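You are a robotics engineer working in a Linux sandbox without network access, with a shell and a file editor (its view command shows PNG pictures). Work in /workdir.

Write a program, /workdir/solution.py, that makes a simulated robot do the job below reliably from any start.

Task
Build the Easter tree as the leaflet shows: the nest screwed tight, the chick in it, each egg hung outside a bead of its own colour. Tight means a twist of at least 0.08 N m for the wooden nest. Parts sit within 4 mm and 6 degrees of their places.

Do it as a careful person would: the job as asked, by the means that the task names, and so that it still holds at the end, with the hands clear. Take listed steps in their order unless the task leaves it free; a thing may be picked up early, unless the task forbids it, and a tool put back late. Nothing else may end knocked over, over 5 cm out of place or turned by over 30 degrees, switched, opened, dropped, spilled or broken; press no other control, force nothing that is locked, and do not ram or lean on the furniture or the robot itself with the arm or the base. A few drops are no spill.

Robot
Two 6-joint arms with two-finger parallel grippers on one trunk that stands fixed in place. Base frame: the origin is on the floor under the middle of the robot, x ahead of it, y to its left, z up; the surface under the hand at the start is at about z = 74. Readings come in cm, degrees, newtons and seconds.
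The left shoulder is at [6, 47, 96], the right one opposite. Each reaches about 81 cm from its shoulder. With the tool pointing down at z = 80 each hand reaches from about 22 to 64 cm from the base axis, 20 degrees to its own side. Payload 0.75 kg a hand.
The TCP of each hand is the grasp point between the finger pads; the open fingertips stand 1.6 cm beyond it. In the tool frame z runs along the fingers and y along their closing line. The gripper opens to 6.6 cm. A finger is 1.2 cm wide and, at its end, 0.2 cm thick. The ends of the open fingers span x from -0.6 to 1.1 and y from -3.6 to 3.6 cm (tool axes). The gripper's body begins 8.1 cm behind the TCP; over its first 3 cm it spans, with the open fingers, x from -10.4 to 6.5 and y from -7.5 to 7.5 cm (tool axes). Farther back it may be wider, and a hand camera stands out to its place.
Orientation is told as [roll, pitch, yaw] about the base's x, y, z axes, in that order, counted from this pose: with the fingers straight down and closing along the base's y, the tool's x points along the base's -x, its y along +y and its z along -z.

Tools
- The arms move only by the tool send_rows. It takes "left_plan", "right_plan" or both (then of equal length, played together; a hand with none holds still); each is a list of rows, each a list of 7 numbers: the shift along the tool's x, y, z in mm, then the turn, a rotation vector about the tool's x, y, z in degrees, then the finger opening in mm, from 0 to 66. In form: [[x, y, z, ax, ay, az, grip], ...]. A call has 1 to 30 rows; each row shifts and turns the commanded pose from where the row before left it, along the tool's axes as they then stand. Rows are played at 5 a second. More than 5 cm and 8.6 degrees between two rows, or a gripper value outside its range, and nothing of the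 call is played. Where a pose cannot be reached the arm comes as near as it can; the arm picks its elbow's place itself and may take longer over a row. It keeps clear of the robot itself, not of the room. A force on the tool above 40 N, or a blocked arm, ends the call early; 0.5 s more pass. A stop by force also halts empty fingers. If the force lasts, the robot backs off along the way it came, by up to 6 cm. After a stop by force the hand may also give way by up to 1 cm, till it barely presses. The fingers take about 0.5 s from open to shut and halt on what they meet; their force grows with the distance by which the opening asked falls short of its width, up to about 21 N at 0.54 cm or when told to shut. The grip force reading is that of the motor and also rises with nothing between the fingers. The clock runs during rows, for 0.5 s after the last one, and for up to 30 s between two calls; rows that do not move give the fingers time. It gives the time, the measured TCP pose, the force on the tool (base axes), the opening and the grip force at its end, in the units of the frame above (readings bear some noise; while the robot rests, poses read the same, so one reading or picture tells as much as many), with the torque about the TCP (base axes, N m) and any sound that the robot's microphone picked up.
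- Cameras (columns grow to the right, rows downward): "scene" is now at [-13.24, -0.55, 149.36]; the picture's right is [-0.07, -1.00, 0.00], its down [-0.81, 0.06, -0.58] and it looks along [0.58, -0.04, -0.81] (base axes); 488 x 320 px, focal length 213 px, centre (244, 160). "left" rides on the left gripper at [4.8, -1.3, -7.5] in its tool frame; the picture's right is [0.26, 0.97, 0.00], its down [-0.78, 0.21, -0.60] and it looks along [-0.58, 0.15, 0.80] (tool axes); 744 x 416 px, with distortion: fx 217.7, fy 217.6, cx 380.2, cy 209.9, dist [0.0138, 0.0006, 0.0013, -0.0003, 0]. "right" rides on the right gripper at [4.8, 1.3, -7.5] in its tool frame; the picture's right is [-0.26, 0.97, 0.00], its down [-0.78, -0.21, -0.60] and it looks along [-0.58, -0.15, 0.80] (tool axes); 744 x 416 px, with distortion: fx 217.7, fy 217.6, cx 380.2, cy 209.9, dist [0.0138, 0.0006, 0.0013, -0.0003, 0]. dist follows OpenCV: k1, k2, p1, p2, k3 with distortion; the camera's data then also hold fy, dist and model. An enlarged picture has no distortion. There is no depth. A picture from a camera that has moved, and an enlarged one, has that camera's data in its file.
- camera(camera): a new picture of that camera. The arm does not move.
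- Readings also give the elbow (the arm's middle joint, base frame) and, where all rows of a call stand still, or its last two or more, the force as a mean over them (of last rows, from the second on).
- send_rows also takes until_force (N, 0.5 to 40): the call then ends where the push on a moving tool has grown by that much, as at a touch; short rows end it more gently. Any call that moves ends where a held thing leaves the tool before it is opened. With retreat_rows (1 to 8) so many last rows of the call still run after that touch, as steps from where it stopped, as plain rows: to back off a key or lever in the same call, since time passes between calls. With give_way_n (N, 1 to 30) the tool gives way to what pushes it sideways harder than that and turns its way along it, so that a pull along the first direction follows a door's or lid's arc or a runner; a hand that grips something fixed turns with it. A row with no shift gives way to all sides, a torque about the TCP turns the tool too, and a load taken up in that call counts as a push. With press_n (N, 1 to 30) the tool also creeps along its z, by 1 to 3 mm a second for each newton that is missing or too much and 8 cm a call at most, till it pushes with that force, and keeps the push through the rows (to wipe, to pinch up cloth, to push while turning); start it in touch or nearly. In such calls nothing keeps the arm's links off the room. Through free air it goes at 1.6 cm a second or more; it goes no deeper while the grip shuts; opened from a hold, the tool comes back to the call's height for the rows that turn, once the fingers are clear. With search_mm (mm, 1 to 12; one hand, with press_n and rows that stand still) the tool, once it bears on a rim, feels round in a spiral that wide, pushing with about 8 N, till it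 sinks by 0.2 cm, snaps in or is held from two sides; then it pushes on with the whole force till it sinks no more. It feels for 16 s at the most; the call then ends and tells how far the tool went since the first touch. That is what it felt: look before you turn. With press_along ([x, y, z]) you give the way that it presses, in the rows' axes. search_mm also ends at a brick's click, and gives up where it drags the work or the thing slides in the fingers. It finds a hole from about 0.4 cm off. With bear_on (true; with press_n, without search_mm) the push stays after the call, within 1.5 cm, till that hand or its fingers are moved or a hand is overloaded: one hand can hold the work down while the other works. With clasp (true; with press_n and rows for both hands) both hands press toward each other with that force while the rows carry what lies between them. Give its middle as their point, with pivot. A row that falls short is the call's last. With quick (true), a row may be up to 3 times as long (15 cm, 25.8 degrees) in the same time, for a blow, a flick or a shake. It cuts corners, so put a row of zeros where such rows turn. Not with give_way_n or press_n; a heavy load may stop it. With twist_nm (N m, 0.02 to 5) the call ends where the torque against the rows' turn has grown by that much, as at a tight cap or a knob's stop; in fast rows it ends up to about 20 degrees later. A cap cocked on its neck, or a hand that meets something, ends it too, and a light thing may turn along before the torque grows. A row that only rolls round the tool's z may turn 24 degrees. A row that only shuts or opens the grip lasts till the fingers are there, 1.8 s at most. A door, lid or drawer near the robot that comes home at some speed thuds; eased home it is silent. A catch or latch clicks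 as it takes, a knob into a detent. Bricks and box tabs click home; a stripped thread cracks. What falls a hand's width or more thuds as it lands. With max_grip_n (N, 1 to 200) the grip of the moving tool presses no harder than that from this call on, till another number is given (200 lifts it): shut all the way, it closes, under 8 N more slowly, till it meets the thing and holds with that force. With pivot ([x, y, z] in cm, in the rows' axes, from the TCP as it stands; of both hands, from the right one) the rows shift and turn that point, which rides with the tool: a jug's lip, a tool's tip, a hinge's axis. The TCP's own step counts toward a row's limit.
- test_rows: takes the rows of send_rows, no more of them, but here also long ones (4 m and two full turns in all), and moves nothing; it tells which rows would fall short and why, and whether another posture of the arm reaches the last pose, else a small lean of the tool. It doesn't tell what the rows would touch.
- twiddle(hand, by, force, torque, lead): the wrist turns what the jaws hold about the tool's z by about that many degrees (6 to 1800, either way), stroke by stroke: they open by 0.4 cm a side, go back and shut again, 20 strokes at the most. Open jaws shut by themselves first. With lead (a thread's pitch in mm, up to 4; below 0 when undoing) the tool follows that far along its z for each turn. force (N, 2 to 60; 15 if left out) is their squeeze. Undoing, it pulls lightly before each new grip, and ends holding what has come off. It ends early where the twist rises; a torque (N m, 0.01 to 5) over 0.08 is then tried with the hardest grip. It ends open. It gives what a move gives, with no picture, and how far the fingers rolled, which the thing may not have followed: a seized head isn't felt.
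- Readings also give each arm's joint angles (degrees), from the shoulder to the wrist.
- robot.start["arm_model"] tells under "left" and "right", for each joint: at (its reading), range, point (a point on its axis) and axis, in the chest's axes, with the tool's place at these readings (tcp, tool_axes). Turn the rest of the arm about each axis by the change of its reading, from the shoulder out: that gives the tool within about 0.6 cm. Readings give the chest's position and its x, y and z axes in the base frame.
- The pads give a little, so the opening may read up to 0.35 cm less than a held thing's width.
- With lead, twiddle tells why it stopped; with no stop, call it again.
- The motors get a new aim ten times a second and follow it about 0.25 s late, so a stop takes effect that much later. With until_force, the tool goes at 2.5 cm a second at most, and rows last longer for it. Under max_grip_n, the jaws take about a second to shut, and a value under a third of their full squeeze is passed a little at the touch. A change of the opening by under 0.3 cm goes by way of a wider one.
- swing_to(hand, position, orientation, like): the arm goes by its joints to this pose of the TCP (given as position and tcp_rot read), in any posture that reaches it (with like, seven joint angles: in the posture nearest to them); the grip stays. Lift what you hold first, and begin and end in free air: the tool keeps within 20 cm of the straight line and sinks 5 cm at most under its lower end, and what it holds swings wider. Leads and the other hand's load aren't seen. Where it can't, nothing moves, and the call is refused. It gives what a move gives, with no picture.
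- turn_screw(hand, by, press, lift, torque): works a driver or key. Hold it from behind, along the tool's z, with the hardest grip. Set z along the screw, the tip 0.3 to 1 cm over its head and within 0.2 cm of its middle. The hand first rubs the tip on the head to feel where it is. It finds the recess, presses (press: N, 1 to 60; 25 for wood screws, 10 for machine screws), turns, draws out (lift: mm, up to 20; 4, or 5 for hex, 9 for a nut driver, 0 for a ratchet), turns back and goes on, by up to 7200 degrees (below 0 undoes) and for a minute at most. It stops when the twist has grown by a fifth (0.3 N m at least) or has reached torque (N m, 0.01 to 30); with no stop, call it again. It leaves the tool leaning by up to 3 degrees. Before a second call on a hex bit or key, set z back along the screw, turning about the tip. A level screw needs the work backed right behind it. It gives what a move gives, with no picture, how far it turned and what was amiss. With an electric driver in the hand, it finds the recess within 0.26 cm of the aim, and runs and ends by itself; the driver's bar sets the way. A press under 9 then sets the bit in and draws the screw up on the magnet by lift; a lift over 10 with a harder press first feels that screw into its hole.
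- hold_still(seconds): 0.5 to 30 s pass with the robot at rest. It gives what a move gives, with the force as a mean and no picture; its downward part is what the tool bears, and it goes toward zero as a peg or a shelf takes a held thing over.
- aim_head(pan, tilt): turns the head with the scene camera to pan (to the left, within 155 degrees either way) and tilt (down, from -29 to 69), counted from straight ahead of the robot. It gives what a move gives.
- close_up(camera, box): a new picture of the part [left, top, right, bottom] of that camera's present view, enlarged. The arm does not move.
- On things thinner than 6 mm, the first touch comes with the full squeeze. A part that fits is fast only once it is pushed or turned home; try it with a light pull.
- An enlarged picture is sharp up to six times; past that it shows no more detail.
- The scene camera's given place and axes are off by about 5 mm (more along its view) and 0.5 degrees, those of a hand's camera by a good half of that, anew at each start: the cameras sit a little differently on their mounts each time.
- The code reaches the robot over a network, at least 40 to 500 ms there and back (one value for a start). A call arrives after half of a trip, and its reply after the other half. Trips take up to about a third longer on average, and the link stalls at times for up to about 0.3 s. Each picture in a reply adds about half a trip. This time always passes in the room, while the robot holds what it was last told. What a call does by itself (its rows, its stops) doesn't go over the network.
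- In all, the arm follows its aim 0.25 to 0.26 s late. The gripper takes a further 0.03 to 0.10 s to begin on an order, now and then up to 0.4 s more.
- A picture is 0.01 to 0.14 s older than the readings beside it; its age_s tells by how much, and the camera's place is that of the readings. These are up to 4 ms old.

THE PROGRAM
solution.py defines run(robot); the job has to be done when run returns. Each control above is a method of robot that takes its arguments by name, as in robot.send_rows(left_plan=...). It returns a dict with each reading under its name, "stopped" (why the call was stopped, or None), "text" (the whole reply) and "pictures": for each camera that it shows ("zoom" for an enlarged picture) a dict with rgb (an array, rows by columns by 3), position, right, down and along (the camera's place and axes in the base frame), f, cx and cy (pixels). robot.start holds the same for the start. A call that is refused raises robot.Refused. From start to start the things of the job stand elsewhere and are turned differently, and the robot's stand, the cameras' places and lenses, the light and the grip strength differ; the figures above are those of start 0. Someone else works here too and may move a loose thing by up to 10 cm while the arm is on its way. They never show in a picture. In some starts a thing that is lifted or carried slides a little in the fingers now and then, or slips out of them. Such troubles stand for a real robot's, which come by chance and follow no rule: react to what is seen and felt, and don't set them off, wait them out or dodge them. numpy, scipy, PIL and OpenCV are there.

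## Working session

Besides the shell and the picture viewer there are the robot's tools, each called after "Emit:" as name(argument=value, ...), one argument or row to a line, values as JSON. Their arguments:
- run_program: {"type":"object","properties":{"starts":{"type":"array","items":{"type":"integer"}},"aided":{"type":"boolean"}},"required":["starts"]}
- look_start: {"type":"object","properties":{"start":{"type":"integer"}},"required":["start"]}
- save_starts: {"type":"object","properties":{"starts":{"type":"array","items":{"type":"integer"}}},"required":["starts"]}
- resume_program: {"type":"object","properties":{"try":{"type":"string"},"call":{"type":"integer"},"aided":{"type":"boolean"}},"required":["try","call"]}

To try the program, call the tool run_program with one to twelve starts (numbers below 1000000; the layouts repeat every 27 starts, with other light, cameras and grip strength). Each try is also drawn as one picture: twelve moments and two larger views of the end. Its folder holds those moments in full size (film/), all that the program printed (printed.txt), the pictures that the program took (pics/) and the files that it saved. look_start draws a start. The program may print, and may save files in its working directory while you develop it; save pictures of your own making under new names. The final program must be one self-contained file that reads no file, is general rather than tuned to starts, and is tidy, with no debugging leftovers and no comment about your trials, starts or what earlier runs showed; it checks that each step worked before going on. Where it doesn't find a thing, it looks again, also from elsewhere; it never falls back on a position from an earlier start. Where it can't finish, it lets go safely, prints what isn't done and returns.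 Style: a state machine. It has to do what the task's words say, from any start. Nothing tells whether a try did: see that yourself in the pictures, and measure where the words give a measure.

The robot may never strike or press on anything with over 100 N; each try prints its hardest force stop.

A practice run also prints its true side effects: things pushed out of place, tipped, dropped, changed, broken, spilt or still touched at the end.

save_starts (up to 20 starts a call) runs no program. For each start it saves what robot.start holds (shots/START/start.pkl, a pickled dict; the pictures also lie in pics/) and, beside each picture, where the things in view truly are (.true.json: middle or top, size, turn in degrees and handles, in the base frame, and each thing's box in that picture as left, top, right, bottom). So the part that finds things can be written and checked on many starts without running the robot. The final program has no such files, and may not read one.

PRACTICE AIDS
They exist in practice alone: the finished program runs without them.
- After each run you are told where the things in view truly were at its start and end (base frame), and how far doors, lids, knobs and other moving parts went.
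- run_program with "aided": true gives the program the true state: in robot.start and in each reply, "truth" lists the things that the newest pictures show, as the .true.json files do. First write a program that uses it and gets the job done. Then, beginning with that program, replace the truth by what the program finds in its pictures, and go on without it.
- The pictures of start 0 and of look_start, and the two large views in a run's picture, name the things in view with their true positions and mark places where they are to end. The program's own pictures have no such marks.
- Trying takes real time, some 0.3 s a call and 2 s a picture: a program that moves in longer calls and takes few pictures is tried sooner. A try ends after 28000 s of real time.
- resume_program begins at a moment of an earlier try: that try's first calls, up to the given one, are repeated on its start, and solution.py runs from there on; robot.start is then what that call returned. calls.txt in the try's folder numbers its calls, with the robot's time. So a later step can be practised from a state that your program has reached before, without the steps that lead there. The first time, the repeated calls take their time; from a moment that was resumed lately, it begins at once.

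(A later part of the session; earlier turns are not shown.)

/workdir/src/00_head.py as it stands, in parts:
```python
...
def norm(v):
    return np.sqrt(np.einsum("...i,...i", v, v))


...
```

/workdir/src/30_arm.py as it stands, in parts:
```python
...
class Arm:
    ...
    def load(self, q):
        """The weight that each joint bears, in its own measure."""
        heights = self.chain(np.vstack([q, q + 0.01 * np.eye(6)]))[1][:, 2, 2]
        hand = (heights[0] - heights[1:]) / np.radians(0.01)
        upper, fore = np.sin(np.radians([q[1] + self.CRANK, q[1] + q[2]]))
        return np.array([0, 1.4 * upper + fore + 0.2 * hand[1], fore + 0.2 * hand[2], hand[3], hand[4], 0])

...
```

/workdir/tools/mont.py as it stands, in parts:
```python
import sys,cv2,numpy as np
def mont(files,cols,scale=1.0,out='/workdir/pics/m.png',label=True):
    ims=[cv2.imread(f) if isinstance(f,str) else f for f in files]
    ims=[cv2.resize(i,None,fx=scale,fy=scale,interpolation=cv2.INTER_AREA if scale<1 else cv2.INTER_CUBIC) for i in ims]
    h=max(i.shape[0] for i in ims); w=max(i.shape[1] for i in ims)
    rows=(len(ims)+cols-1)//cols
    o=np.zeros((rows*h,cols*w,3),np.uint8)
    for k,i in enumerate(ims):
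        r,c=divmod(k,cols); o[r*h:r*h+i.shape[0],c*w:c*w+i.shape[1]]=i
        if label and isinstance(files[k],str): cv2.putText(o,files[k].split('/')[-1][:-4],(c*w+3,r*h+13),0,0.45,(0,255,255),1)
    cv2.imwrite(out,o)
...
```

Emit:
run_program(
  starts=[183,184,185,186,187,188,189,190,191,192,193,194],
)

```text
start 183: the program ran to its end; ended at 1211 s after 971 calls; force stops 0; side effects: none; picture: runs/042_start183/film.png
truly, at the start (base frame, cm): long trunk piece middle [33.2, 18.5, 79.2], turned -126.0 degrees; longest branch middle [27.7, 3.0, 75.7], turned -90.0 degrees; hanging egg middle [46.6, -49.5, 77.7], turned -80.0 degrees; hanging egg middle [29.5, -44.8, 77.7], turned -114.0 degrees; short trunk piece middle [38.7, 23.0, 77.7], turned 75.0 degrees; long branch middle [27.7, -27.0, 75.7], turned -90.0 degrees; hanging egg middle [39.4, -30.7, 77.7], turned -111.0 degrees; hanging egg middle [38.3, -52.2, 77.1], turned 174.0 degrees; short trunk piece middle [49.4, 7.2, 77.7], turned -51.0 degrees; short branch middle [34.0, 3.0, 75.7], turned -90.0 degrees; hanging egg middle [45.6, -56.0, 77.1], turned -152.0 degrees; hanging egg middle [38.5, -46.8, 77.7], turned -86.0 degrees; studded trunk piece middle [43.4, 2.6, 77.3], turned -177.0 degrees; shortest branch middle [34.0, -27.0, 75.7], turned -90.0 degrees; hanging egg middle [48.0, -41.1, 77.7], turned -74.0 degrees; hanging egg middle [36.0, -39.0, 77.7], turned -157.0 degrees
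truly, at the end (base frame, cm): long trunk piece middle [43.2, -16.0, 81.4], turned -91.0 degrees; longest branch middle [43.3, -16.0, 84.4], turned -91.0 degrees; hanging egg middle [43.1, -27.6, 81.3], turned -166.0 degrees; hanging egg middle [43.5, -4.4, 81.3], turned -8.0 degrees; short trunk piece middle [43.3, -16.0, 92.2], turned 90.0 degrees; long branch middle [43.3, -16.0, 89.0], turned 178.0 degrees; hanging egg middle [33.6, -15.7, 85.9], turned -84.0 degrees; hanging egg middle [52.9, -16.3, 85.9], turned -87.0 degrees; short trunk piece middle [43.3, -16.0, 87.6], turned -1.0 degrees; short branch middle [43.3, -16.0, 93.5], turned -92.0 degrees; hanging egg middle [43.1, -23.1, 90.5], turned -1.0 degrees; hanging egg middle [43.5, -8.7, 90.5], turned 179.0 degrees; studded trunk piece middle [43.3, -16.0, 96.4], turned -88.0 degrees; shortest branch middle [43.3, -16.0, 98.1], turned -180.0 degrees; hanging egg middle [38.0, -16.0, 95.1], turned 92.0 degrees; wooden chick middle [43.5, -16.1, 101.8], turned -13.0 degrees
Setback: the chick has moved
The Easter tree is built.

start 184: the program ran to its end; ended at 1444 s after 1035 calls; force stops 0; side effects: none; picture: runs/042_start184/film.png
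truly, at the start (base frame, cm): long trunk piece middle [62.6, 15.2, 75.6], turned 96.0 degrees; longest branch middle [27.7, -7.0, 75.7], turned -90.0 degrees; hanging egg middle [40.8, -66.6, 77.1], turned 16.0 degrees; hanging egg middle [35.1, -60.3, 77.7], turned 90.0 degrees; short trunk piece middle [35.4, 19.7, 77.1], turned 9.0 degrees; long branch middle [27.7, -37.0, 75.7], turned -90.0 degrees; hanging egg middle [47.5, -49.6, 77.7], turned 4.0 degrees; hanging egg middle [38.7, -52.7, 77.7], turned -149.0 degrees; short trunk piece middle [55.5, 8.1, 77.7], turned -75.0 degrees; short branch middle [34.0, -7.0, 75.7], turned -90.0 degrees; hanging egg middle [32.7, -51.7, 77.7], turned 159.0 degrees; hanging egg middle [63.7, -56.0, 75.6], turned 62.0 degrees; studded trunk piece middle [39.3, -3.6, 77.3], turned 132.0 degrees; shortest branch middle [34.0, -37.0, 75.7], turned -90.0 degrees; hanging egg middle [61.4, -47.6, 77.1], turned -90.0 degrees; wooden chick middle [35.5, 12.6, 76.8], turned 25.0 degrees
truly, at the end (base frame, cm): long trunk piece middle [46.0, -22.0, 81.4], turned 166.0 degrees; longest branch middle [46.0, -22.0, 84.4], turned -106.0 degrees; hanging egg middle [42.9, -33.2, 81.3], turned 173.0 degrees; hanging egg middle [49.2, -10.7, 81.3], turned -16.0 degrees; short trunk piece middle [46.0, -22.0, 92.2], turned -104.0 degrees; long branch middle [46.0, -22.0, 88.9], turned 162.0 degrees; hanging egg middle [37.0, -19.2, 85.9], turned 76.0 degrees; short trunk piece middle [46.0, -22.0, 87.6], turned -106.0 degrees; short branch middle [46.0, -22.0, 93.5], turned -106.0 degrees; hanging egg middle [44.1, -28.7, 90.5], turned 160.0 degrees; hanging egg middle [48.0, -15.1, 90.5], turned -21.0 degrees; studded trunk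 piece middle [46.0, -22.0, 96.4], turned -104.0 degrees; shortest branch middle [46.0, -22.1, 98.1], turned -14.0 degrees; hanging egg middle [41.0, -20.8, 95.1], turned -107.0 degrees; hanging egg middle [51.2, -23.3, 95.1], turned 79.0 degrees; wooden chick middle [46.3, -22.2, 101.8], turned 17.0 degrees
The Easter tree is built.

start 185: the program ran to its end; ended at 1589 s after 1006 calls; force stops 0; side effects: none; picture: runs/042_start185/film.png
truly, at the start (base frame, cm): long trunk piece middle [48.2, 0.2, 79.2], turned -102.0 degrees; longest branch middle [27.3, 0.6, 75.7], turned 97.0 degrees; hanging egg middle [56.5, -60.2, 77.1], turned 57.0 degrees; hanging egg middle [32.9, -45.1, 77.7], turned -175.0 degrees; short trunk piece middle [35.2, 17.7, 77.7], turned 7.0 degrees; long branch middle [27.7, -32.0, 75.7], turned -90.0 degrees; hanging egg middle [47.9, -64.1, 77.1], turned 76.0 degrees; hanging egg middle [48.3, -48.5, 77.7], turned -75.0 degrees; short trunk piece middle [64.4, 8.3, 77.1], turned -176.0 degrees; short branch middle [34.0, -2.0, 75.7], turned -90.0 degrees; hanging egg middle [27.7, -48.9, 77.7], turned 166.0 degrees; studded trunk piece middle [49.6, 14.7, 77.3], turned 33.0 degrees; shortest branch middle [34.0, -32.0, 75.7], turned -90.0 degrees; hanging egg middle [38.1, -46.8, 77.7], turned -132.0 degrees; hanging egg middle [37.7, -61.2, 77.1], turned -88.0 degrees; wooden chick middle [60.5, 22.7, 76.2], turned 108.0 degrees
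truly, at the end (base frame, cm): long trunk piece middle [45.0, -17.9, 81.4], turned -96.0 degrees; longest branch middle [45.0, -17.9, 84.4], turned 83.0 degrees; hanging egg middle [43.6, -29.2, 81.3], turned -171.0 degrees; hanging egg middle [46.4, -6.3, 81.3], turned 163.0 degrees; short trunk piece middle [45.0, -17.9, 92.2], turned -6.0 degrees; long branch middle [45.0, -17.9, 89.0], turned 173.0 degrees; hanging egg middle [35.6, -16.8, 85.9], turned -83.0 degrees; short trunk piece middle [45.0, -17.9, 87.6], turned -97.0 degrees; short branch middle [45.0, -17.9, 93.5], turned -98.0 degrees; hanging egg middle [46.0, -10.7, 90.5], turned -13.0 degrees; hanging egg middle [44.0, -25.1, 90.5], turned -10.0 degrees; studded trunk piece middle [45.0, -17.9, 96.4], turned -5.0 degrees; shortest branch middle [45.0, -17.9, 98.1], turned -6.0 degrees; hanging egg middle [39.7, -17.3, 95.1], turned 83.0 degrees; wooden chick middle [45.2, -17.8, 101.8], turned 115.0 degrees; wooden nest middle [45.0, -17.9, 99.5], turned -52.0 degrees
The Easter tree is built.

start 186: the program ran to its end; ended at 1316 s after 1062 calls; force stops 0; side effects: none; picture: runs/042_start186/film.png
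truly, at the start (base frame, cm): long trunk piece middle [46.8, 32.7, 75.6], turned 6.0 degrees; longest branch middle [27.7, 3.0, 75.7], turned -90.0 degrees; hanging egg middle [45.2, -57.4, 77.1], turned 156.0 degrees; hanging egg middle [58.3, -40.4, 77.1], turned -66.0 degrees; short trunk piece middle [50.3, 20.1, 77.7], turned -133.0 degrees; long branch middle [27.7, -27.0, 75.7], turned -90.0 degrees; hanging egg middle [52.0, -46.2, 77.8], turned -90.0 degrees; hanging egg middle [54.1, -56.9, 75.3], turned -174.0 degrees; short trunk piece middle [50.9, 3.3, 77.7], turned -68.0 degrees; short branch middle [34.0, 3.0, 75.7], turned -90.0 degrees; hanging egg middle [48.7, -27.4, 77.7], turned -63.0 degrees; hanging egg middle [32.8, -44.5, 77.7], turned 69.0 degrees; studded trunk piece middle [56.7, 18.2, 77.3], turned 120.0 degrees; shortest branch middle [34.0, -27.0, 75.7], turned -90.0 degrees; hanging egg middle [38.7, -50.1, 77.7], turned 22.0 degrees; hanging egg middle [48.1, -39.3, 77.7], turned -60.0 degrees
truly, at the end (base frame, cm): long trunk piece middle [44.4, -17.0, 81.4], turned 86.0 degrees; longest branch middle [44.4, -17.0, 84.4], turned -95.0 degrees; hanging egg middle [43.2, -28.6, 81.3], turned -9.0 degrees; hanging egg middle [45.5, -5.4, 81.3], turned 177.0 degrees; short trunk piece middle [44.3, -17.0, 92.2], turned -95.0 degrees; long branch middle [44.4, -17.0, 89.0], turned 173.0 degrees; hanging egg middle [34.9, -15.7, 85.9], turned -115.0 degrees; hanging egg middle [53.5, -18.2, 85.9], turned -86.0 degrees; short trunk piece middle [44.4, -17.0, 87.6], turned -6.0 degrees; short branch middle [44.3, -17.0, 93.5], turned -97.0 degrees; hanging egg middle [43.5, -24.2, 90.5], turned 177.0 degrees; hanging egg middle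 [45.2, -9.8, 90.5], turned 172.0 degrees; studded trunk piece middle [44.4, -17.0, 96.4], turned 177.0 degrees; shortest branch middle [44.3, -17.0, 98.1], turned -4.0 degrees; hanging egg middle [39.1, -16.6, 95.1], turned -92.0 degrees; wooden chick middle [44.2, -16.8, 101.8], turned -76.0 degrees
The Easter tree is built.

start 187: the program ran to its end; ended at 1269 s after 972 calls; force stops 0; side effects: none; picture: runs/042_start187/film.png
truly, at the start (base frame, cm): long trunk piece middle [42.6, 5.1, 79.2], turned 50.0 degrees; longest branch middle [27.7, -7.0, 75.7], turned -90.0 degrees; hanging egg middle [48.3, -69.7, 77.1], turned -109.0 degrees; hanging egg middle [64.8, -48.9, 77.1], turned -43.0 degrees; short trunk piece middle [56.5, 8.2, 77.7], turned -165.0 degrees; long branch middle [27.7, -37.0, 75.7], turned -90.0 degrees; hanging egg middle [48.6, -57.1, 77.7], turned 111.0 degrees; hanging egg middle [56.8, -54.8, 77.7], turned -127.0 degrees; short trunk piece middle [41.7, -8.5, 77.7], turned -18.0 degrees; short branch middle [34.0, -7.0, 75.7], turned -90.0 degrees; hanging egg middle [36.3, -53.2, 77.7], turned -66.0 degrees; hanging egg middle [72.8, -49.4, 77.1], turned -31.0 degrees; studded trunk piece middle [53.2, -2.1, 77.3], turned -100.0 degrees; shortest branch middle [34.0, -37.0, 75.7], turned -90.0 degrees; hanging egg middle [37.0, -58.9, 77.7], turned -153.0 degrees; hanging egg middle [55.5, -47.6, 77.7], turned 141.0 degrees
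truly, at the end (base frame, cm): long trunk piece middle [46.0, -21.9, 81.4], turned 77.0 degrees; longest branch middle [46.0, -21.9, 84.4], turned -102.0 degrees; hanging egg middle [43.6, -33.2, 81.3], turned -17.0 degrees; hanging egg middle [48.5, -10.4, 81.3], turned 156.0 degrees; short trunk piece middle [46.0, -21.9, 92.2], turned -101.0 degrees; long branch middle [46.0, -21.9, 88.9], turned 166.0 degrees; hanging egg middle [36.8, -19.5, 85.9], turned -92.0 degrees; hanging egg middle [55.5, -24.3, 85.9], turned -105.0 degrees; short trunk piece middle [46.0, -21.9, 87.6], turned 78.0 degrees; short branch middle [46.0, -21.9, 93.5], turned -102.0 degrees; hanging egg middle [44.5, -29.0, 90.5], turned 168.0 degrees; hanging egg middle [47.5, -14.8, 90.5], turned 159.0 degrees; studded trunk piece middle [46.0, -21.9, 96.4], turned -10.0 degrees; shortest branch middle [46.0, -21.9, 98.1], turned -11.0 degrees; hanging egg middle [40.8, -20.9, 95.1], turned 79.0 degrees; hanging egg middle [51.1, -22.9, 95.1], turned -106.0 degrees
The Easter tree is built.

start 188: the program ran to its end; ended at 1580 s after 1237 calls; force stops 0; side effects: none; picture: runs/042_start188/film.png
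truly, at the start (base frame, cm): long trunk piece middle [43.5, 32.3, 78.7], turned 28.0 degrees; longest branch middle [35.4, 15.4, 75.7], turned -89.0 degrees; hanging egg middle [42.5, -48.2, 77.7], turned -139.0 degrees; hanging egg middle [62.1, -54.7, 77.1], turned 170.0 degrees; short trunk piece middle [50.9, 16.0, 77.7], turned -155.0 degrees; long branch middle [32.0, -29.4, 75.7], turned -101.0 degrees; hanging egg middle [45.6, -32.2, 77.7], turned -40.0 degrees; hanging egg middle [39.8, -42.7, 77.7], turned 56.0 degrees; short trunk piece middle [42.1, 26.4, 77.7], turned -15.0 degrees; short branch middle [43.0, 12.7, 75.7], turned -89.0 degrees; hanging egg middle [57.0, -35.4, 77.8], turned -90.0 degrees; hanging egg middle [67.8, -38.1, 75.3], turned 62.0 degrees; studded trunk piece middle [56.6, 22.3, 77.3], turned 129.0 degrees; shortest branch middle [39.0, -27.0, 75.7], turned -90.0 degrees; hanging egg middle [48.2, -57.5, 75.3], turned -15.0 degrees; hanging egg middle [45.7, -40.4, 77.7], turned -120.0 degrees
truly, at the end (base frame, cm): long trunk piece middle [43.8, -19.0, 81.4], turned 74.0 degrees; longest branch middle [43.8, -19.0, 84.4], turned -18.0 degrees; hanging egg middle [54.8, -22.5, 81.3], turned -108.0 degrees; hanging egg middle [33.1, -15.4, 81.3], turned -102.0 degrees; short trunk piece middle [43.8, -19.0, 87.6], turned 162.0 degrees; long branch middle [43.8, -19.0, 88.9], turned 70.0 degrees; hanging egg middle [40.6, -27.9, 85.9], turned -23.0 degrees; hanging egg middle [47.1, -10.0, 85.9], turned -20.0 degrees; short trunk piece middle [43.8, -18.9, 92.2], turned -17.0 degrees; short branch middle [43.8, -19.0, 93.5], turned -19.0 degrees; hanging egg middle [50.7, -21.3, 90.5], turned 74.0 degrees; hanging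 egg middle [37.2, -16.6, 90.5], turned 82.0 degrees; studded trunk piece middle [43.8, -18.9, 96.4], turned 164.0 degrees; shortest branch middle [43.8, -18.9, 98.1], turned -106.0 degrees; hanging egg middle [42.4, -23.8, 95.1], turned 168.0 degrees; hanging egg middle [45.3, -13.9, 95.1], turned 177.0 degrees
Setback: the long trunk piece is not where it was seen
Setback: the long trunk piece is not where it was seen
The Easter tree is built.

start 189: the program ran to its end; ended at 1316 s after 972 calls; force stops 0; side effects: none; picture: runs/042_start189/film.png
truly, at the start (base frame, cm): long trunk piece middle [32.6, -13.4, 79.2], turned -16.0 degrees; longest branch middle [27.7, 3.0, 75.7], turned -90.0 degrees; hanging egg middle [50.6, -54.9, 77.1], turned 101.0 degrees; short trunk piece middle [42.9, 29.3, 77.1], turned -84.0 degrees; long branch middle [27.7, -27.0, 75.7], turned -90.0 degrees; hanging egg middle [45.3, -50.6, 77.7], turned -101.0 degrees; hanging egg middle [39.1, -30.0, 77.7], turned -37.0 degrees; short trunk piece middle [42.1, 2.0, 77.7], turned 161.0 degrees; short branch middle [34.0, 3.0, 75.7], turned -90.0 degrees; hanging egg middle [34.3, -47.3, 77.7], turned 116.0 degrees; hanging egg middle [33.1, -40.8, 77.7], turned -19.0 degrees; studded trunk piece middle [67.1, 25.3, 76.7], turned -97.0 degrees; shortest branch middle [34.0, -27.0, 75.7], turned -90.0 degrees; hanging egg middle [39.9, -49.7, 77.7], turned 36.0 degrees; hanging egg middle [55.3, -38.1, 77.7], turned -160.0 degrees; wooden chick middle [53.4, 7.1, 76.8], turned -62.0 degrees
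truly, at the end (base frame, cm): long trunk piece middle [42.2, -15.9, 81.4], turned 78.0 degrees; longest branch middle [42.2, -15.9, 84.4], turned -13.0 degrees; hanging egg middle [30.8, -13.4, 81.3], turned 61.0 degrees; hanging egg middle [53.4, -18.4, 81.3], turned 93.0 degrees; short trunk piece middle [42.2, -15.9, 92.2], turned -101.0 degrees; long branch middle [42.2, -15.9, 89.0], turned -104.0 degrees; hanging egg middle [44.5, -6.6, 85.9], turned -22.0 degrees; hanging egg middle [39.9, -25.2, 85.9], turned -37.0 degrees; short trunk piece middle [42.2, -15.9, 87.6], turned -103.0 degrees; short branch middle [42.2, -15.9, 93.5], turned -12.0 degrees; hanging egg middle [35.5, -14.4, 90.5], turned 77.0 degrees; hanging egg middle [49.3, -17.5, 90.5], turned 79.0 degrees; studded trunk piece middle [42.2, -16.0, 96.4], turned -11.0 degrees; shortest branch middle [42.2, -16.0, 98.1], turned -103.0 degrees; hanging egg middle [41.0, -20.9, 95.1], turned -14.0 degrees; hanging egg middle [43.4, -10.9, 95.1], turned 160.0 degrees
The Easter tree is built.

start 190: the program ran to its end; ended at 1218 s after 980 calls; force stops 0; side effects: none; picture: runs/042_start190/film.png
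truly, at the start (base frame, cm): long trunk piece middle [42.4, 8.5, 79.2], turned -19.0 degrees; longest branch middle [27.7, -2.0, 75.7], turned -90.0 degrees; hanging egg middle [32.1, -14.6, 77.7], turned -92.0 degrees; short trunk piece middle [48.5, 9.6, 77.7], turned -177.0 degrees; long branch middle [27.7, -32.0, 75.7], turned -90.0 degrees; hanging egg middle [47.6, -45.4, 77.7], turned 140.0 degrees; hanging egg middle [30.7, -47.7, 77.7], turned -52.0 degrees; short trunk piece middle [43.5, -1.8, 77.7], turned -5.0 degrees; short branch middle [34.0, -2.0, 75.7], turned -90.0 degrees; hanging egg middle [50.2, -61.0, 77.1], turned 9.0 degrees; hanging egg middle [39.4, -52.4, 77.7], turned 167.0 degrees; studded trunk piece middle [33.4, 17.7, 77.3], turned -88.0 degrees; shortest branch middle [34.0, -32.0, 75.7], turned -90.0 degrees; hanging egg middle [58.5, -51.1, 77.1], turned -130.0 degrees; wooden chick middle [55.5, 18.1, 76.8], turned 166.0 degrees; wooden nest middle [34.5, 11.7, 75.8], turned -33.0 degrees
truly, at the end (base frame, cm): long trunk piece middle [44.8, -18.7, 81.4], turned -7.0 degrees; longest branch middle [44.8, -18.7, 84.4], turned -97.0 degrees; hanging egg middle [43.4, -30.1, 81.3], turned -23.0 degrees; hanging egg middle [46.2, -7.0, 81.3], turned -5.0 degrees; short trunk piece middle [44.8, -18.7, 92.2], turned -96.0 degrees; long branch middle [44.8, -18.7, 89.0], turned 174.0 degrees; hanging egg middle [54.5, -19.7, 85.9], turned 84.0 degrees; hanging egg middle [35.5, -17.6, 85.9], turned 100.0 degrees; short trunk piece middle [44.8, -18.7, 87.6], turned 83.0 degrees; short branch middle [44.8, -18.7, 93.5], turned -95.0 degrees; hanging egg middle [44.2, -25.9, 90.5], turned 175.0 degrees; hanging egg middle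 [45.4, -11.8, 90.5], turned 172.0 degrees; studded trunk piece middle [44.8, -18.7, 96.4], turned -96.0 degrees; shortest branch middle [44.8, -18.7, 98.1], turned -7.0 degrees; hanging egg middle [39.8, -18.1, 95.1], turned 90.0 degrees; wooden chick middle [45.0, -18.4, 101.8], turned 176.0 degrees
The Easter tree is built.

start 191: the program ran to its end; ended at 1625 s after 1022 calls; force stops 0; side effects: none; picture: runs/042_start191/film.png
truly, at the start (base frame, cm): long trunk piece middle [58.4, 27.9, 78.7], turned 74.0 degrees; longest branch middle [27.7, 3.0, 75.7], turned -90.0 degrees; hanging egg middle [52.0, -30.0, 77.8], turned -90.0 degrees; hanging egg middle [58.5, -52.1, 77.1], turned 149.0 degrees; short trunk piece middle [41.0, 25.4, 77.7], turned 2.0 degrees; long branch middle [29.1, -28.4, 75.7], turned 89.0 degrees; hanging egg middle [43.5, -25.1, 77.7], turned 173.0 degrees; hanging egg middle [59.8, -45.0, 77.1], turned 80.0 degrees; short trunk piece middle [38.9, 32.5, 77.1], turned -156.0 degrees; short branch middle [34.0, 3.0, 75.7], turned -90.0 degrees; hanging egg middle [35.3, -41.9, 77.7], turned -13.0 degrees; hanging egg middle [65.3, -36.7, 77.1], turned -8.0 degrees; studded trunk piece middle [41.0, 2.4, 77.3], turned 79.0 degrees; shortest branch middle [34.0, -27.0, 75.7], turned -90.0 degrees; hanging egg middle [43.1, -59.0, 77.1], turned -90.0 degrees; hanging egg middle [44.0, -30.0, 77.8], turned -90.0 degrees
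truly, at the end (base frame, cm): long trunk piece middle [41.0, -16.0, 81.4], turned 79.0 degrees; longest branch middle [41.0, -16.0, 84.4], turned -13.0 degrees; hanging egg middle [52.4, -18.6, 81.3], turned -96.0 degrees; hanging egg middle [29.8, -13.4, 81.3], turned 91.0 degrees; short trunk piece middle [41.0, -16.0, 87.6], turned 78.0 degrees; long branch middle [41.0, -16.0, 88.9], turned -104.0 degrees; hanging egg middle [38.7, -25.3, 85.9], turned 150.0 degrees; hanging egg middle [43.3, -6.6, 85.9], turned -24.0 degrees; short trunk piece middle [41.0, -16.0, 92.2], turned 168.0 degrees; short branch middle [41.0, -16.0, 93.5], turned -14.0 degrees; hanging egg middle [34.1, -14.2, 90.5], turned -105.0 degrees; hanging egg middle [47.9, -17.7, 90.5], turned 76.0 degrees; studded trunk piece middle [41.0, -16.0, 96.4], turned 168.0 degrees; shortest branch middle [41.0, -16.0, 98.1], turned -104.0 degrees; hanging egg middle [42.2, -11.0, 95.1], turned -12.0 degrees; hanging egg middle [39.8, -21.1, 95.1], turned 166.0 degrees
Setback: the fingers missed the purple egg
The Easter tree is built.

start 192: the program ran to its end; ended at 1527 s after 1081 calls; force stops 0; side effects: none; picture: runs/042_start192/film.png
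truly, at the start (base frame, cm): long trunk piece middle [45.9, 10.9, 79.2], turned -57.0 degrees; longest branch middle [27.7, -7.0, 75.7], turned -90.0 degrees; hanging egg middle [32.0, -67.1, 77.1], turned 122.0 degrees; hanging egg middle [54.5, -62.3, 77.1], turned -32.0 degrees; short trunk piece middle [44.9, 2.8, 77.7], turned 33.0 degrees; long branch middle [27.7, -37.0, 75.7], turned -90.0 degrees; hanging egg middle [39.6, -65.2, 77.1], turned -141.0 degrees; hanging egg middle [52.2, -36.2, 77.7], turned 128.0 degrees; short trunk piece middle [56.0, 23.6, 77.1], turned -74.0 degrees; short branch middle [34.0, -7.0, 75.7], turned -90.0 degrees; hanging egg middle [37.7, -56.7, 77.7], turned 112.0 degrees; hanging egg middle [58.2, -45.8, 77.1], turned 153.0 degrees; studded trunk piece middle [50.8, 4.7, 77.3], turned -19.0 degrees; shortest branch middle [34.0, -37.0, 75.7], turned -90.0 degrees; hanging egg middle [62.5, -48.8, 75.3], turned 126.0 degrees; hanging egg middle [32.3, -53.4, 77.7], turned -124.0 degrees
truly, at the end (base frame, cm): long trunk piece middle [46.3, -21.9, 81.4], turned -16.0 degrees; longest branch middle [46.4, -21.9, 84.4], turned -106.0 degrees; hanging egg middle [43.3, -33.0, 81.3], turned 152.0 degrees; hanging egg middle [49.5, -10.7, 81.3], turned -11.0 degrees; short trunk piece middle [46.3, -21.9, 87.6], turned 74.0 degrees; long branch middle [46.3, -21.9, 88.9], turned 166.0 degrees; hanging egg middle [55.7, -24.3, 85.9], turned 92.0 degrees; hanging egg middle [37.0, -19.6, 85.9], turned 87.0 degrees; short trunk piece middle [46.3, -21.9, 92.2], turned 165.0 degrees; short branch middle [46.4, -21.9, 93.5], turned -103.0 degrees; hanging egg middle [44.7, -28.9, 90.5], turned -16.0 degrees; hanging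 egg middle [48.0, -14.9, 90.5], turned 164.0 degrees; studded trunk piece middle [46.4, -21.9, 96.4], turned 77.0 degrees; shortest branch middle [46.3, -21.9, 98.1], turned -14.0 degrees; hanging egg middle [51.4, -23.2, 95.1], turned -103.0 degrees; hanging egg middle [41.5, -20.6, 95.1], turned 76.0 degrees
The Easter tree is built.

start 193: the program ran to its end; ended at 1376 s after 1063 calls; force stops 0; side effects: none; picture: runs/042_start193/film.png
truly, at the start (base frame, cm): long trunk piece middle [54.5, -3.4, 79.2], turned 100.0 degrees; longest branch middle [27.7, -7.0, 75.7], turned -90.0 degrees; hanging egg middle [54.0, -35.2, 77.7], turned 103.0 degrees; short trunk piece middle [56.9, 3.4, 77.7], turned 4.0 degrees; long branch middle [27.7, -37.0, 75.7], turned -90.0 degrees; hanging egg middle [66.0, -57.1, 77.1], turned 98.0 degrees; hanging egg middle [41.4, -59.5, 77.7], turned 126.0 degrees; short trunk piece middle [63.5, 12.8, 77.1], turned -161.0 degrees; short branch middle [34.0, -7.0, 75.7], turned -90.0 degrees; hanging egg middle [47.6, -42.5, 77.7], turned -131.0 degrees; hanging egg middle [32.6, -51.0, 77.7], turned -102.0 degrees; studded trunk piece middle [47.2, -5.3, 77.3], turned 2.0 degrees; shortest branch middle [34.0, -37.0, 75.7], turned -90.0 degrees; hanging egg middle [36.6, -65.5, 77.1], turned 15.0 degrees; wooden chick middle [37.5, 17.1, 76.8], turned -114.0 degrees; wooden nest middle [35.7, 10.0, 75.8], turned -60.0 degrees
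truly, at the end (base frame, cm): long trunk piece middle [45.8, -22.1, 81.4], turned 166.0 degrees; longest branch middle [45.8, -22.1, 84.4], turned -105.0 degrees; hanging egg middle [48.9, -10.8, 81.3], turned -19.0 degrees; hanging egg middle [42.8, -33.1, 81.3], turned 167.0 degrees; short trunk piece middle [45.8, -22.1, 87.6], turned 75.0 degrees; long branch middle [45.8, -22.1, 88.9], turned 164.0 degrees; hanging egg middle [55.1, -24.7, 85.9], turned -104.0 degrees; hanging egg middle [36.6, -19.4, 85.9], turned -96.0 degrees; short trunk piece middle [45.8, -22.0, 92.2], turned -105.0 degrees; short branch middle [45.8, -22.0, 93.5], turned -105.0 degrees; hanging egg middle [47.7, -15.1, 90.5], turned 163.0 degrees; hanging egg middle [44.0, -29.0, 90.5], turned 163.0 degrees; studded trunk piece middle [45.9, -22.0, 96.4], turned 76.0 degrees; shortest branch middle [45.9, -22.1, 98.1], turned -15.0 degrees; hanging egg middle [51.1, -23.4, 95.1], turned 75.0 degrees; hanging egg middle [41.0, -20.8, 95.1], turned -116.0 degrees
The Easter tree is built.

start 194: the program ran to its end; ended at 1497 s after 1022 calls; force stops 0; side effects: none; picture: runs/042_start194/film.png
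truly, at the start (base frame, cm): long trunk piece middle [40.3, 20.9, 79.2], turned -166.0 degrees; longest branch middle [32.7, 3.0, 75.7], turned -90.0 degrees; hanging egg middle [68.0, -53.3, 77.1], turned -90.0 degrees; hanging egg middle [35.6, -42.7, 77.7], turned -126.0 degrees; short trunk piece middle [53.0, 19.3, 77.7], turned -127.0 degrees; long branch middle [32.7, -27.0, 75.7], turned -90.0 degrees; hanging egg middle [45.5, -56.6, 75.3], turned 159.0 degrees; hanging egg middle [63.3, -39.4, 77.1], turned 135.0 degrees; short trunk piece middle [44.4, 13.7, 77.7], turned -149.0 degrees; short branch middle [37.7, 5.4, 75.7], turned -93.0 degrees; hanging egg middle [44.8, -25.1, 77.7], turned 2.0 degrees; hanging egg middle [43.1, -57.6, 75.3], turned 168.0 degrees; studded trunk piece middle [56.1, 32.6, 76.7], turned 130.0 degrees; shortest branch middle [39.0, -27.0, 75.7], turned -90.0 degrees; hanging egg middle [50.5, -25.2, 77.7], turned 66.0 degrees; hanging egg middle [38.1, -9.6, 77.7], turned 171.0 degrees
truly, at the end (base frame, cm): long trunk piece middle [44.1, -17.0, 81.4], turned 167.0 degrees; longest branch middle [44.1, -17.0, 84.4], turned -15.0 degrees; hanging egg middle [68.0, -53.3, 77.1], turned -90.0 degrees; hanging egg middle [35.6, -42.7, 77.7], turned -126.0 degrees; short trunk piece middle [44.1, -16.9, 92.2], turned 165.0 degrees; long branch middle [44.1, -17.0, 89.0], turned 73.0 degrees; hanging egg middle [45.5, -56.6, 75.3], turned 159.0 degrees; hanging egg middle [63.3, -39.4, 77.1], turned 135.0 degrees; short trunk piece middle [44.1, -17.0, 87.6], turned -105.0 degrees; short branch middle [44.1, -16.9, 93.5], turned -17.0 degrees; hanging egg middle [40.7, -41.0, 77.7], turned -91.0 degrees; hanging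 egg middle [43.1, -57.6, 75.3], turned 168.0 degrees; studded trunk piece middle [44.1, -17.0, 96.4], turned 167.0 degrees; shortest branch middle [44.1, -17.0, 98.1], turned -102.0 degrees; hanging egg middle [50.5, -25.2, 77.7], turned 66.0 degrees; hanging egg middle [38.1, -9.6, 77.7], turned 171.0 degrees
Setback: the chick is not where it was seen
Setback: the chick is nowhere in view
Not done: chick, pink egg, pink egg, blue egg, blue egg, yellow egg, yellow egg, purple egg, purple egg
```

View /workdir/runs/042_start194/film.png

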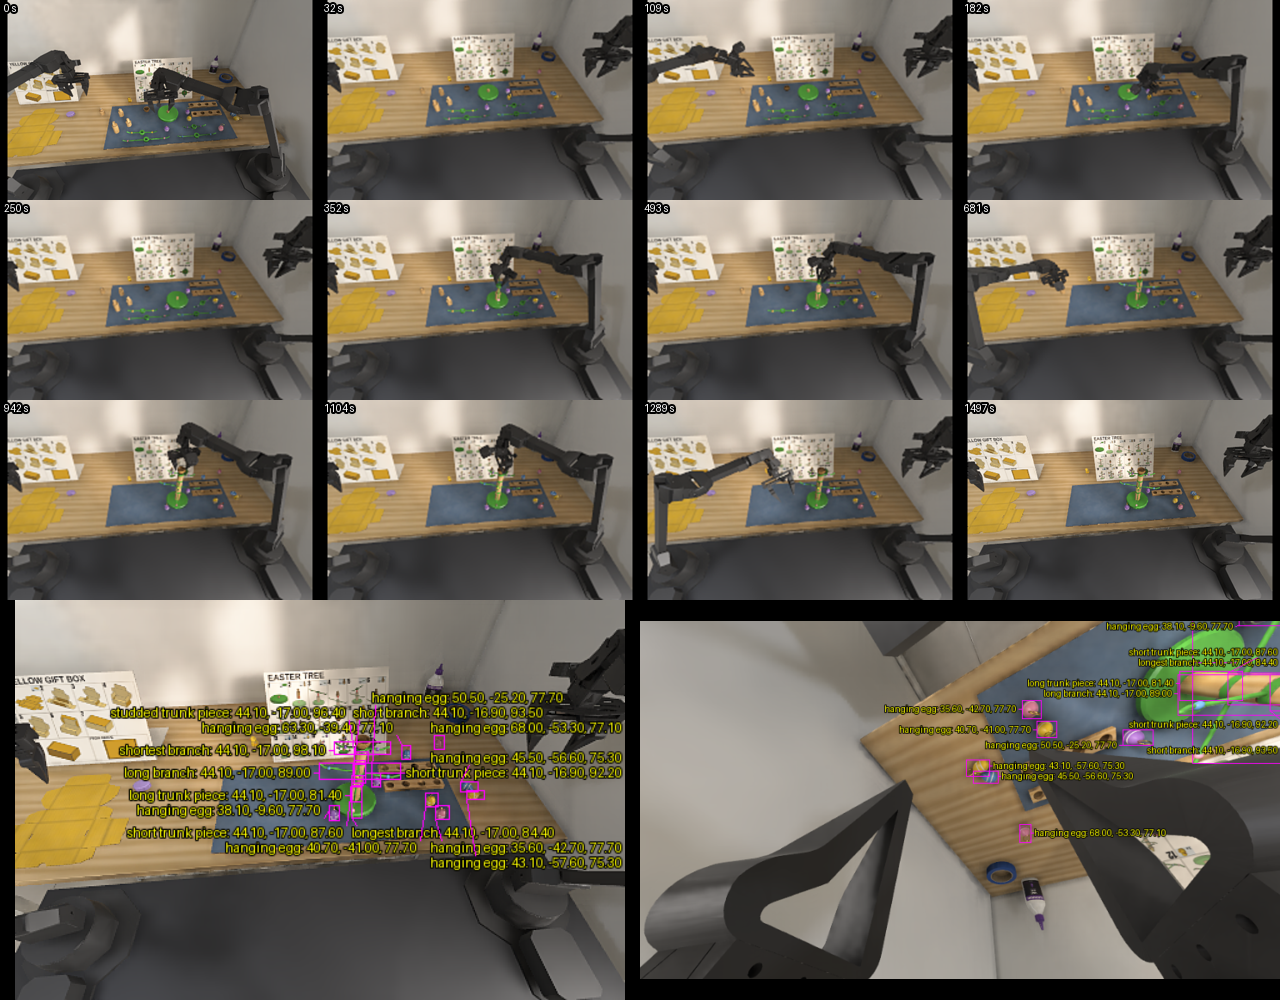

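```bash
cd /workdir; awk '{print $1,$2,$3,$4,$5}' runs/042_start194/calls.txt | sed -n '700,712p' | cut -c1-100; ls runs/042_start194/film; grep -n "twist_nm" runs/042_start194/calls.txt | tail -1 | cut -c1-60; grep -n aim_head runs/042_start194/calls.txt | cut -c1-80 | tail
```

```text
700 1056.6 s close_up 
701 1057.1 s close_up 
702 1058.9 s send_rows 
703 1060.3 s send_rows 
704 1061.5 s send_rows 
705 1062.5 s send_rows 
706 1063.9 s send_rows 
707 1064.9 s send_rows 
708 1076.2 s send_rows 
709 1081.2 s send_rows 
710 1082.4 s send_rows 
711 1086.6 s send_rows 
712 1086.9 s close_up 
00_0s.png
01_32s.png
02_109s.png
03_182s.png
04_250s.png
05_352s.png
06_493s.png
07_681s.png
08_942s.png
09_1104s.png
10_1289s.png
11_1497s.png
21:21 26.1 s aim_head
```

```bash
cd /workdir && python3 - <<'EOF'
import glob,json,os
out=[]
for f in sorted(glob.glob('runs/042_start194/pics/*.json'),key=lambda f:int(os.path.basename(f).split('_')[0])):
    n=int(os.path.basename(f).split('_')[0])
    if 705<n<860 or n>1005:
        c=json.load(open(f)); out.append('%d%s'%(n,'H' if c['position'][2]>140 else '(%d,%d)'%tuple(c['position'][:2])))
print(' '.join(out))
EOF
cat > dev/t_topview.py <<'EOF'
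# stitched head pictures: RUN x y from:to ...
import sys,glob,json,os,numpy as np,cv2
run=sys.argv[1]; P=np.array([float(sys.argv[2]),float(sys.argv[3]),78.]); tiles=[]
for spec in sys.argv[4:]:
    lo,hi=map(int,spec.split(':')); out=np.zeros((400,640,3),np.uint8)
    for n in range(lo,hi+1):
      for f in glob.glob(f'/workdir/runs/{run}/pics/{n:03d}_zoom.json'):
        c=json.load(open(f)); pos=np.array(c['position'])
        if pos[2]<140: continue
        a=P-pos; a/=np.linalg.norm(a); r=np.cross(a,[0,0,1]); r/=np.linalg.norm(r); d=np.cross(a,r)
        K=np.array([[c['f'],0,c['cx']],[0,c['f'],c['cy']],[0,0,1]]); K0=np.array([[950,0,320],[0,950,200],[0,0,1.]])
        H=K0@np.array([r,d,a])@np.array([c['right'],c['down'],c['along']]).T@np.linalg.inv(K)
        cv2.warpPerspective(cv2.imread(f[:-4]+'png'),H,(640,400),out,borderMode=cv2.BORDER_TRANSPARENT)
    cv2.putText(out,spec,(5,20),0,.6,(0,0,255),2); tiles.append(out)
while len(tiles)%2: tiles.append(0*tiles[0])
cv2.imwrite('/workdir/pics/top.png',np.vstack([np.hstack(tiles[k:k+2]) for k in range(0,len(tiles),2)]))
EOF
python3 dev/t_topview.py 042_start194 55 -3 20:32 1005:1022
```

```text
708H 709(48,-17) 710H 721H 722(48,-17) 723H 735H 736(48,-17) 737H 748H 749(48,-17) 750H 761H 762(48,-17) 763H 776H 777(48,-17) 778H 795H 797H 799H 803(39,-15) 804H 807(55,24) 808(55,24) 810H 811H 812H 813H 814H 815H 816H 817H 818H 821(59,18) 822(59,18) 823(59,18) 826(53,7) 827(53,7) 828(53,7) 832(58,34) 833(58,34) 834(58,34) 836(58,34) 839(45,19) 840(45,19) 841(45,19) 842(45,19) 845(45,3) 846(45,3) 847(45,3) 852(59,-14) 853(59,-14) 854(59,-14) 855(59,-14) 859(45,34) 1006(63,22) 1007(63,22) 1009(63,22) 1010(63,22) 1013(64,19) 1014(64,19) 1015(64,19) 1016(64,19) 1019(63,22) 1020(63,22) 1021(63,22) 1022(63,22) 1025(62,20) 1026(62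,20) 1027(62,20) 1028(62,20) 1031(63,18) 1032(63,18) 1033(63,18) 1034(63,18) 1037(61,21) 1038(61,21) 1039(61,21) 1040(61,21) 1043(61,22) 1044(61,22) 1045(61,22) 1046(61,22) 1049(60,20) 1050(60,20) 1051(60,20) 1052(60,20) 1055(63,21) 1056(63,21) 1057(63,21) 1058(63,21) 1061(61,18) 1062(61,18) 1063(61,18) 1064(61,18) 1067(63,21) 1068(63,21) 1069(63,21) 1070(63,21) 1073(60,20) 1074(60,20) 1075(60,20) 1076(60,20)
```

View /workdir/pics/top.png

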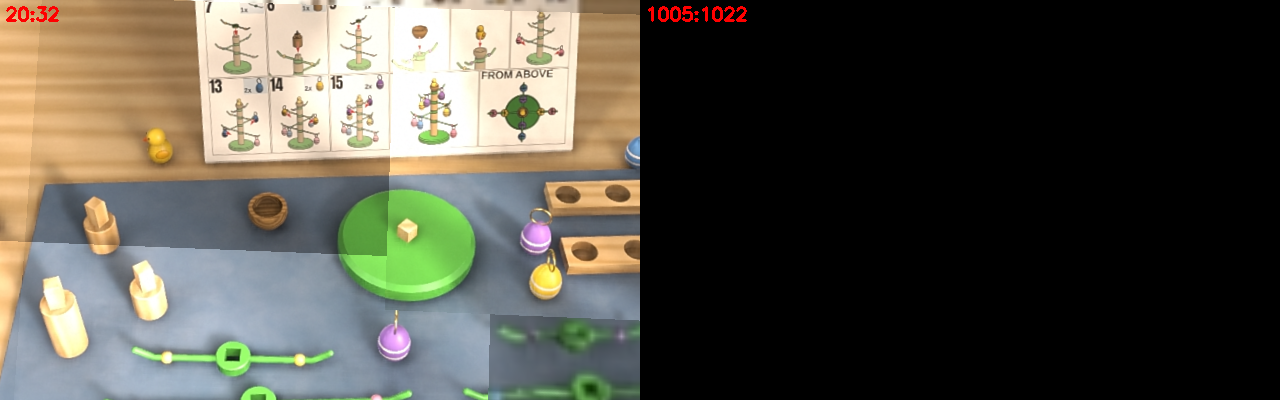

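```bash
cd /workdir && python3 dev/t_topview.py 042_start194 58 3 809:819 && cat tools/mont.py | head -20; python3 - <<'EOF'
import cv2,numpy as np
a=cv2.imread('/workdir/pics/top.png')[:,:640]
ts=[a]
for n in (807,1073,1074,1075,1076):
    im=cv2.imread(f'/workdir/runs/042_start194/pics/{n}_zoom.png')
    if im is None:
        import glob; im=cv2.imread(glob.glob(f'/workdir/runs/042_start194/pics/{n}_*.png')[0])
    s=min(640/im.shape[1],400/im.shape[0]); im=cv2.resize(im,None,fx=s,fy=s); t=np.zeros((400,640,3),np.uint8); t[:im.shape[0],:im.shape[1]]=im[:400,:640]; cv2.putText(t,str(n),(5,20),0,.6,(0,0,255),2); ts.append(t)
cv2.imwrite('/workdir/pics/m.png',np.vstack([np.hstack(ts[:2]),np.hstack(ts[2:4])]))
EOF
```

```text
import sys,cv2,numpy as np
def mont(files,cols,scale=1.0,out='/workdir/pics/m.png',label=True):
    ims=[cv2.imread(f) if isinstance(f,str) else f for f in files]
    ims=[cv2.resize(i,None,fx=scale,fy=scale,interpolation=cv2.INTER_AREA if scale<1 else cv2.INTER_CUBIC) for i in ims]
    h=max(i.shape[0] for i in ims); w=max(i.shape[1] for i in ims)
    rows=(len(ims)+cols-1)//cols
    o=np.zeros((rows*h,cols*w,3),np.uint8)
    for k,i in enumerate(ims):
        r,c=divmod(k,cols); o[r*h:r*h+i.shape[0],c*w:c*w+i.shape[1]]=i
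        if label and isinstance(files[k],str): cv2.putText(o,files[k].split('/')[-1][:-4],(c*w+3,r*h+13),0,0.45,(0,255,255),1)
    cv2.imwrite(out,o)
if __name__=='__main__':
    mont(sys.argv[3:],int(sys.argv[1]),float(sys.argv[2]))
```

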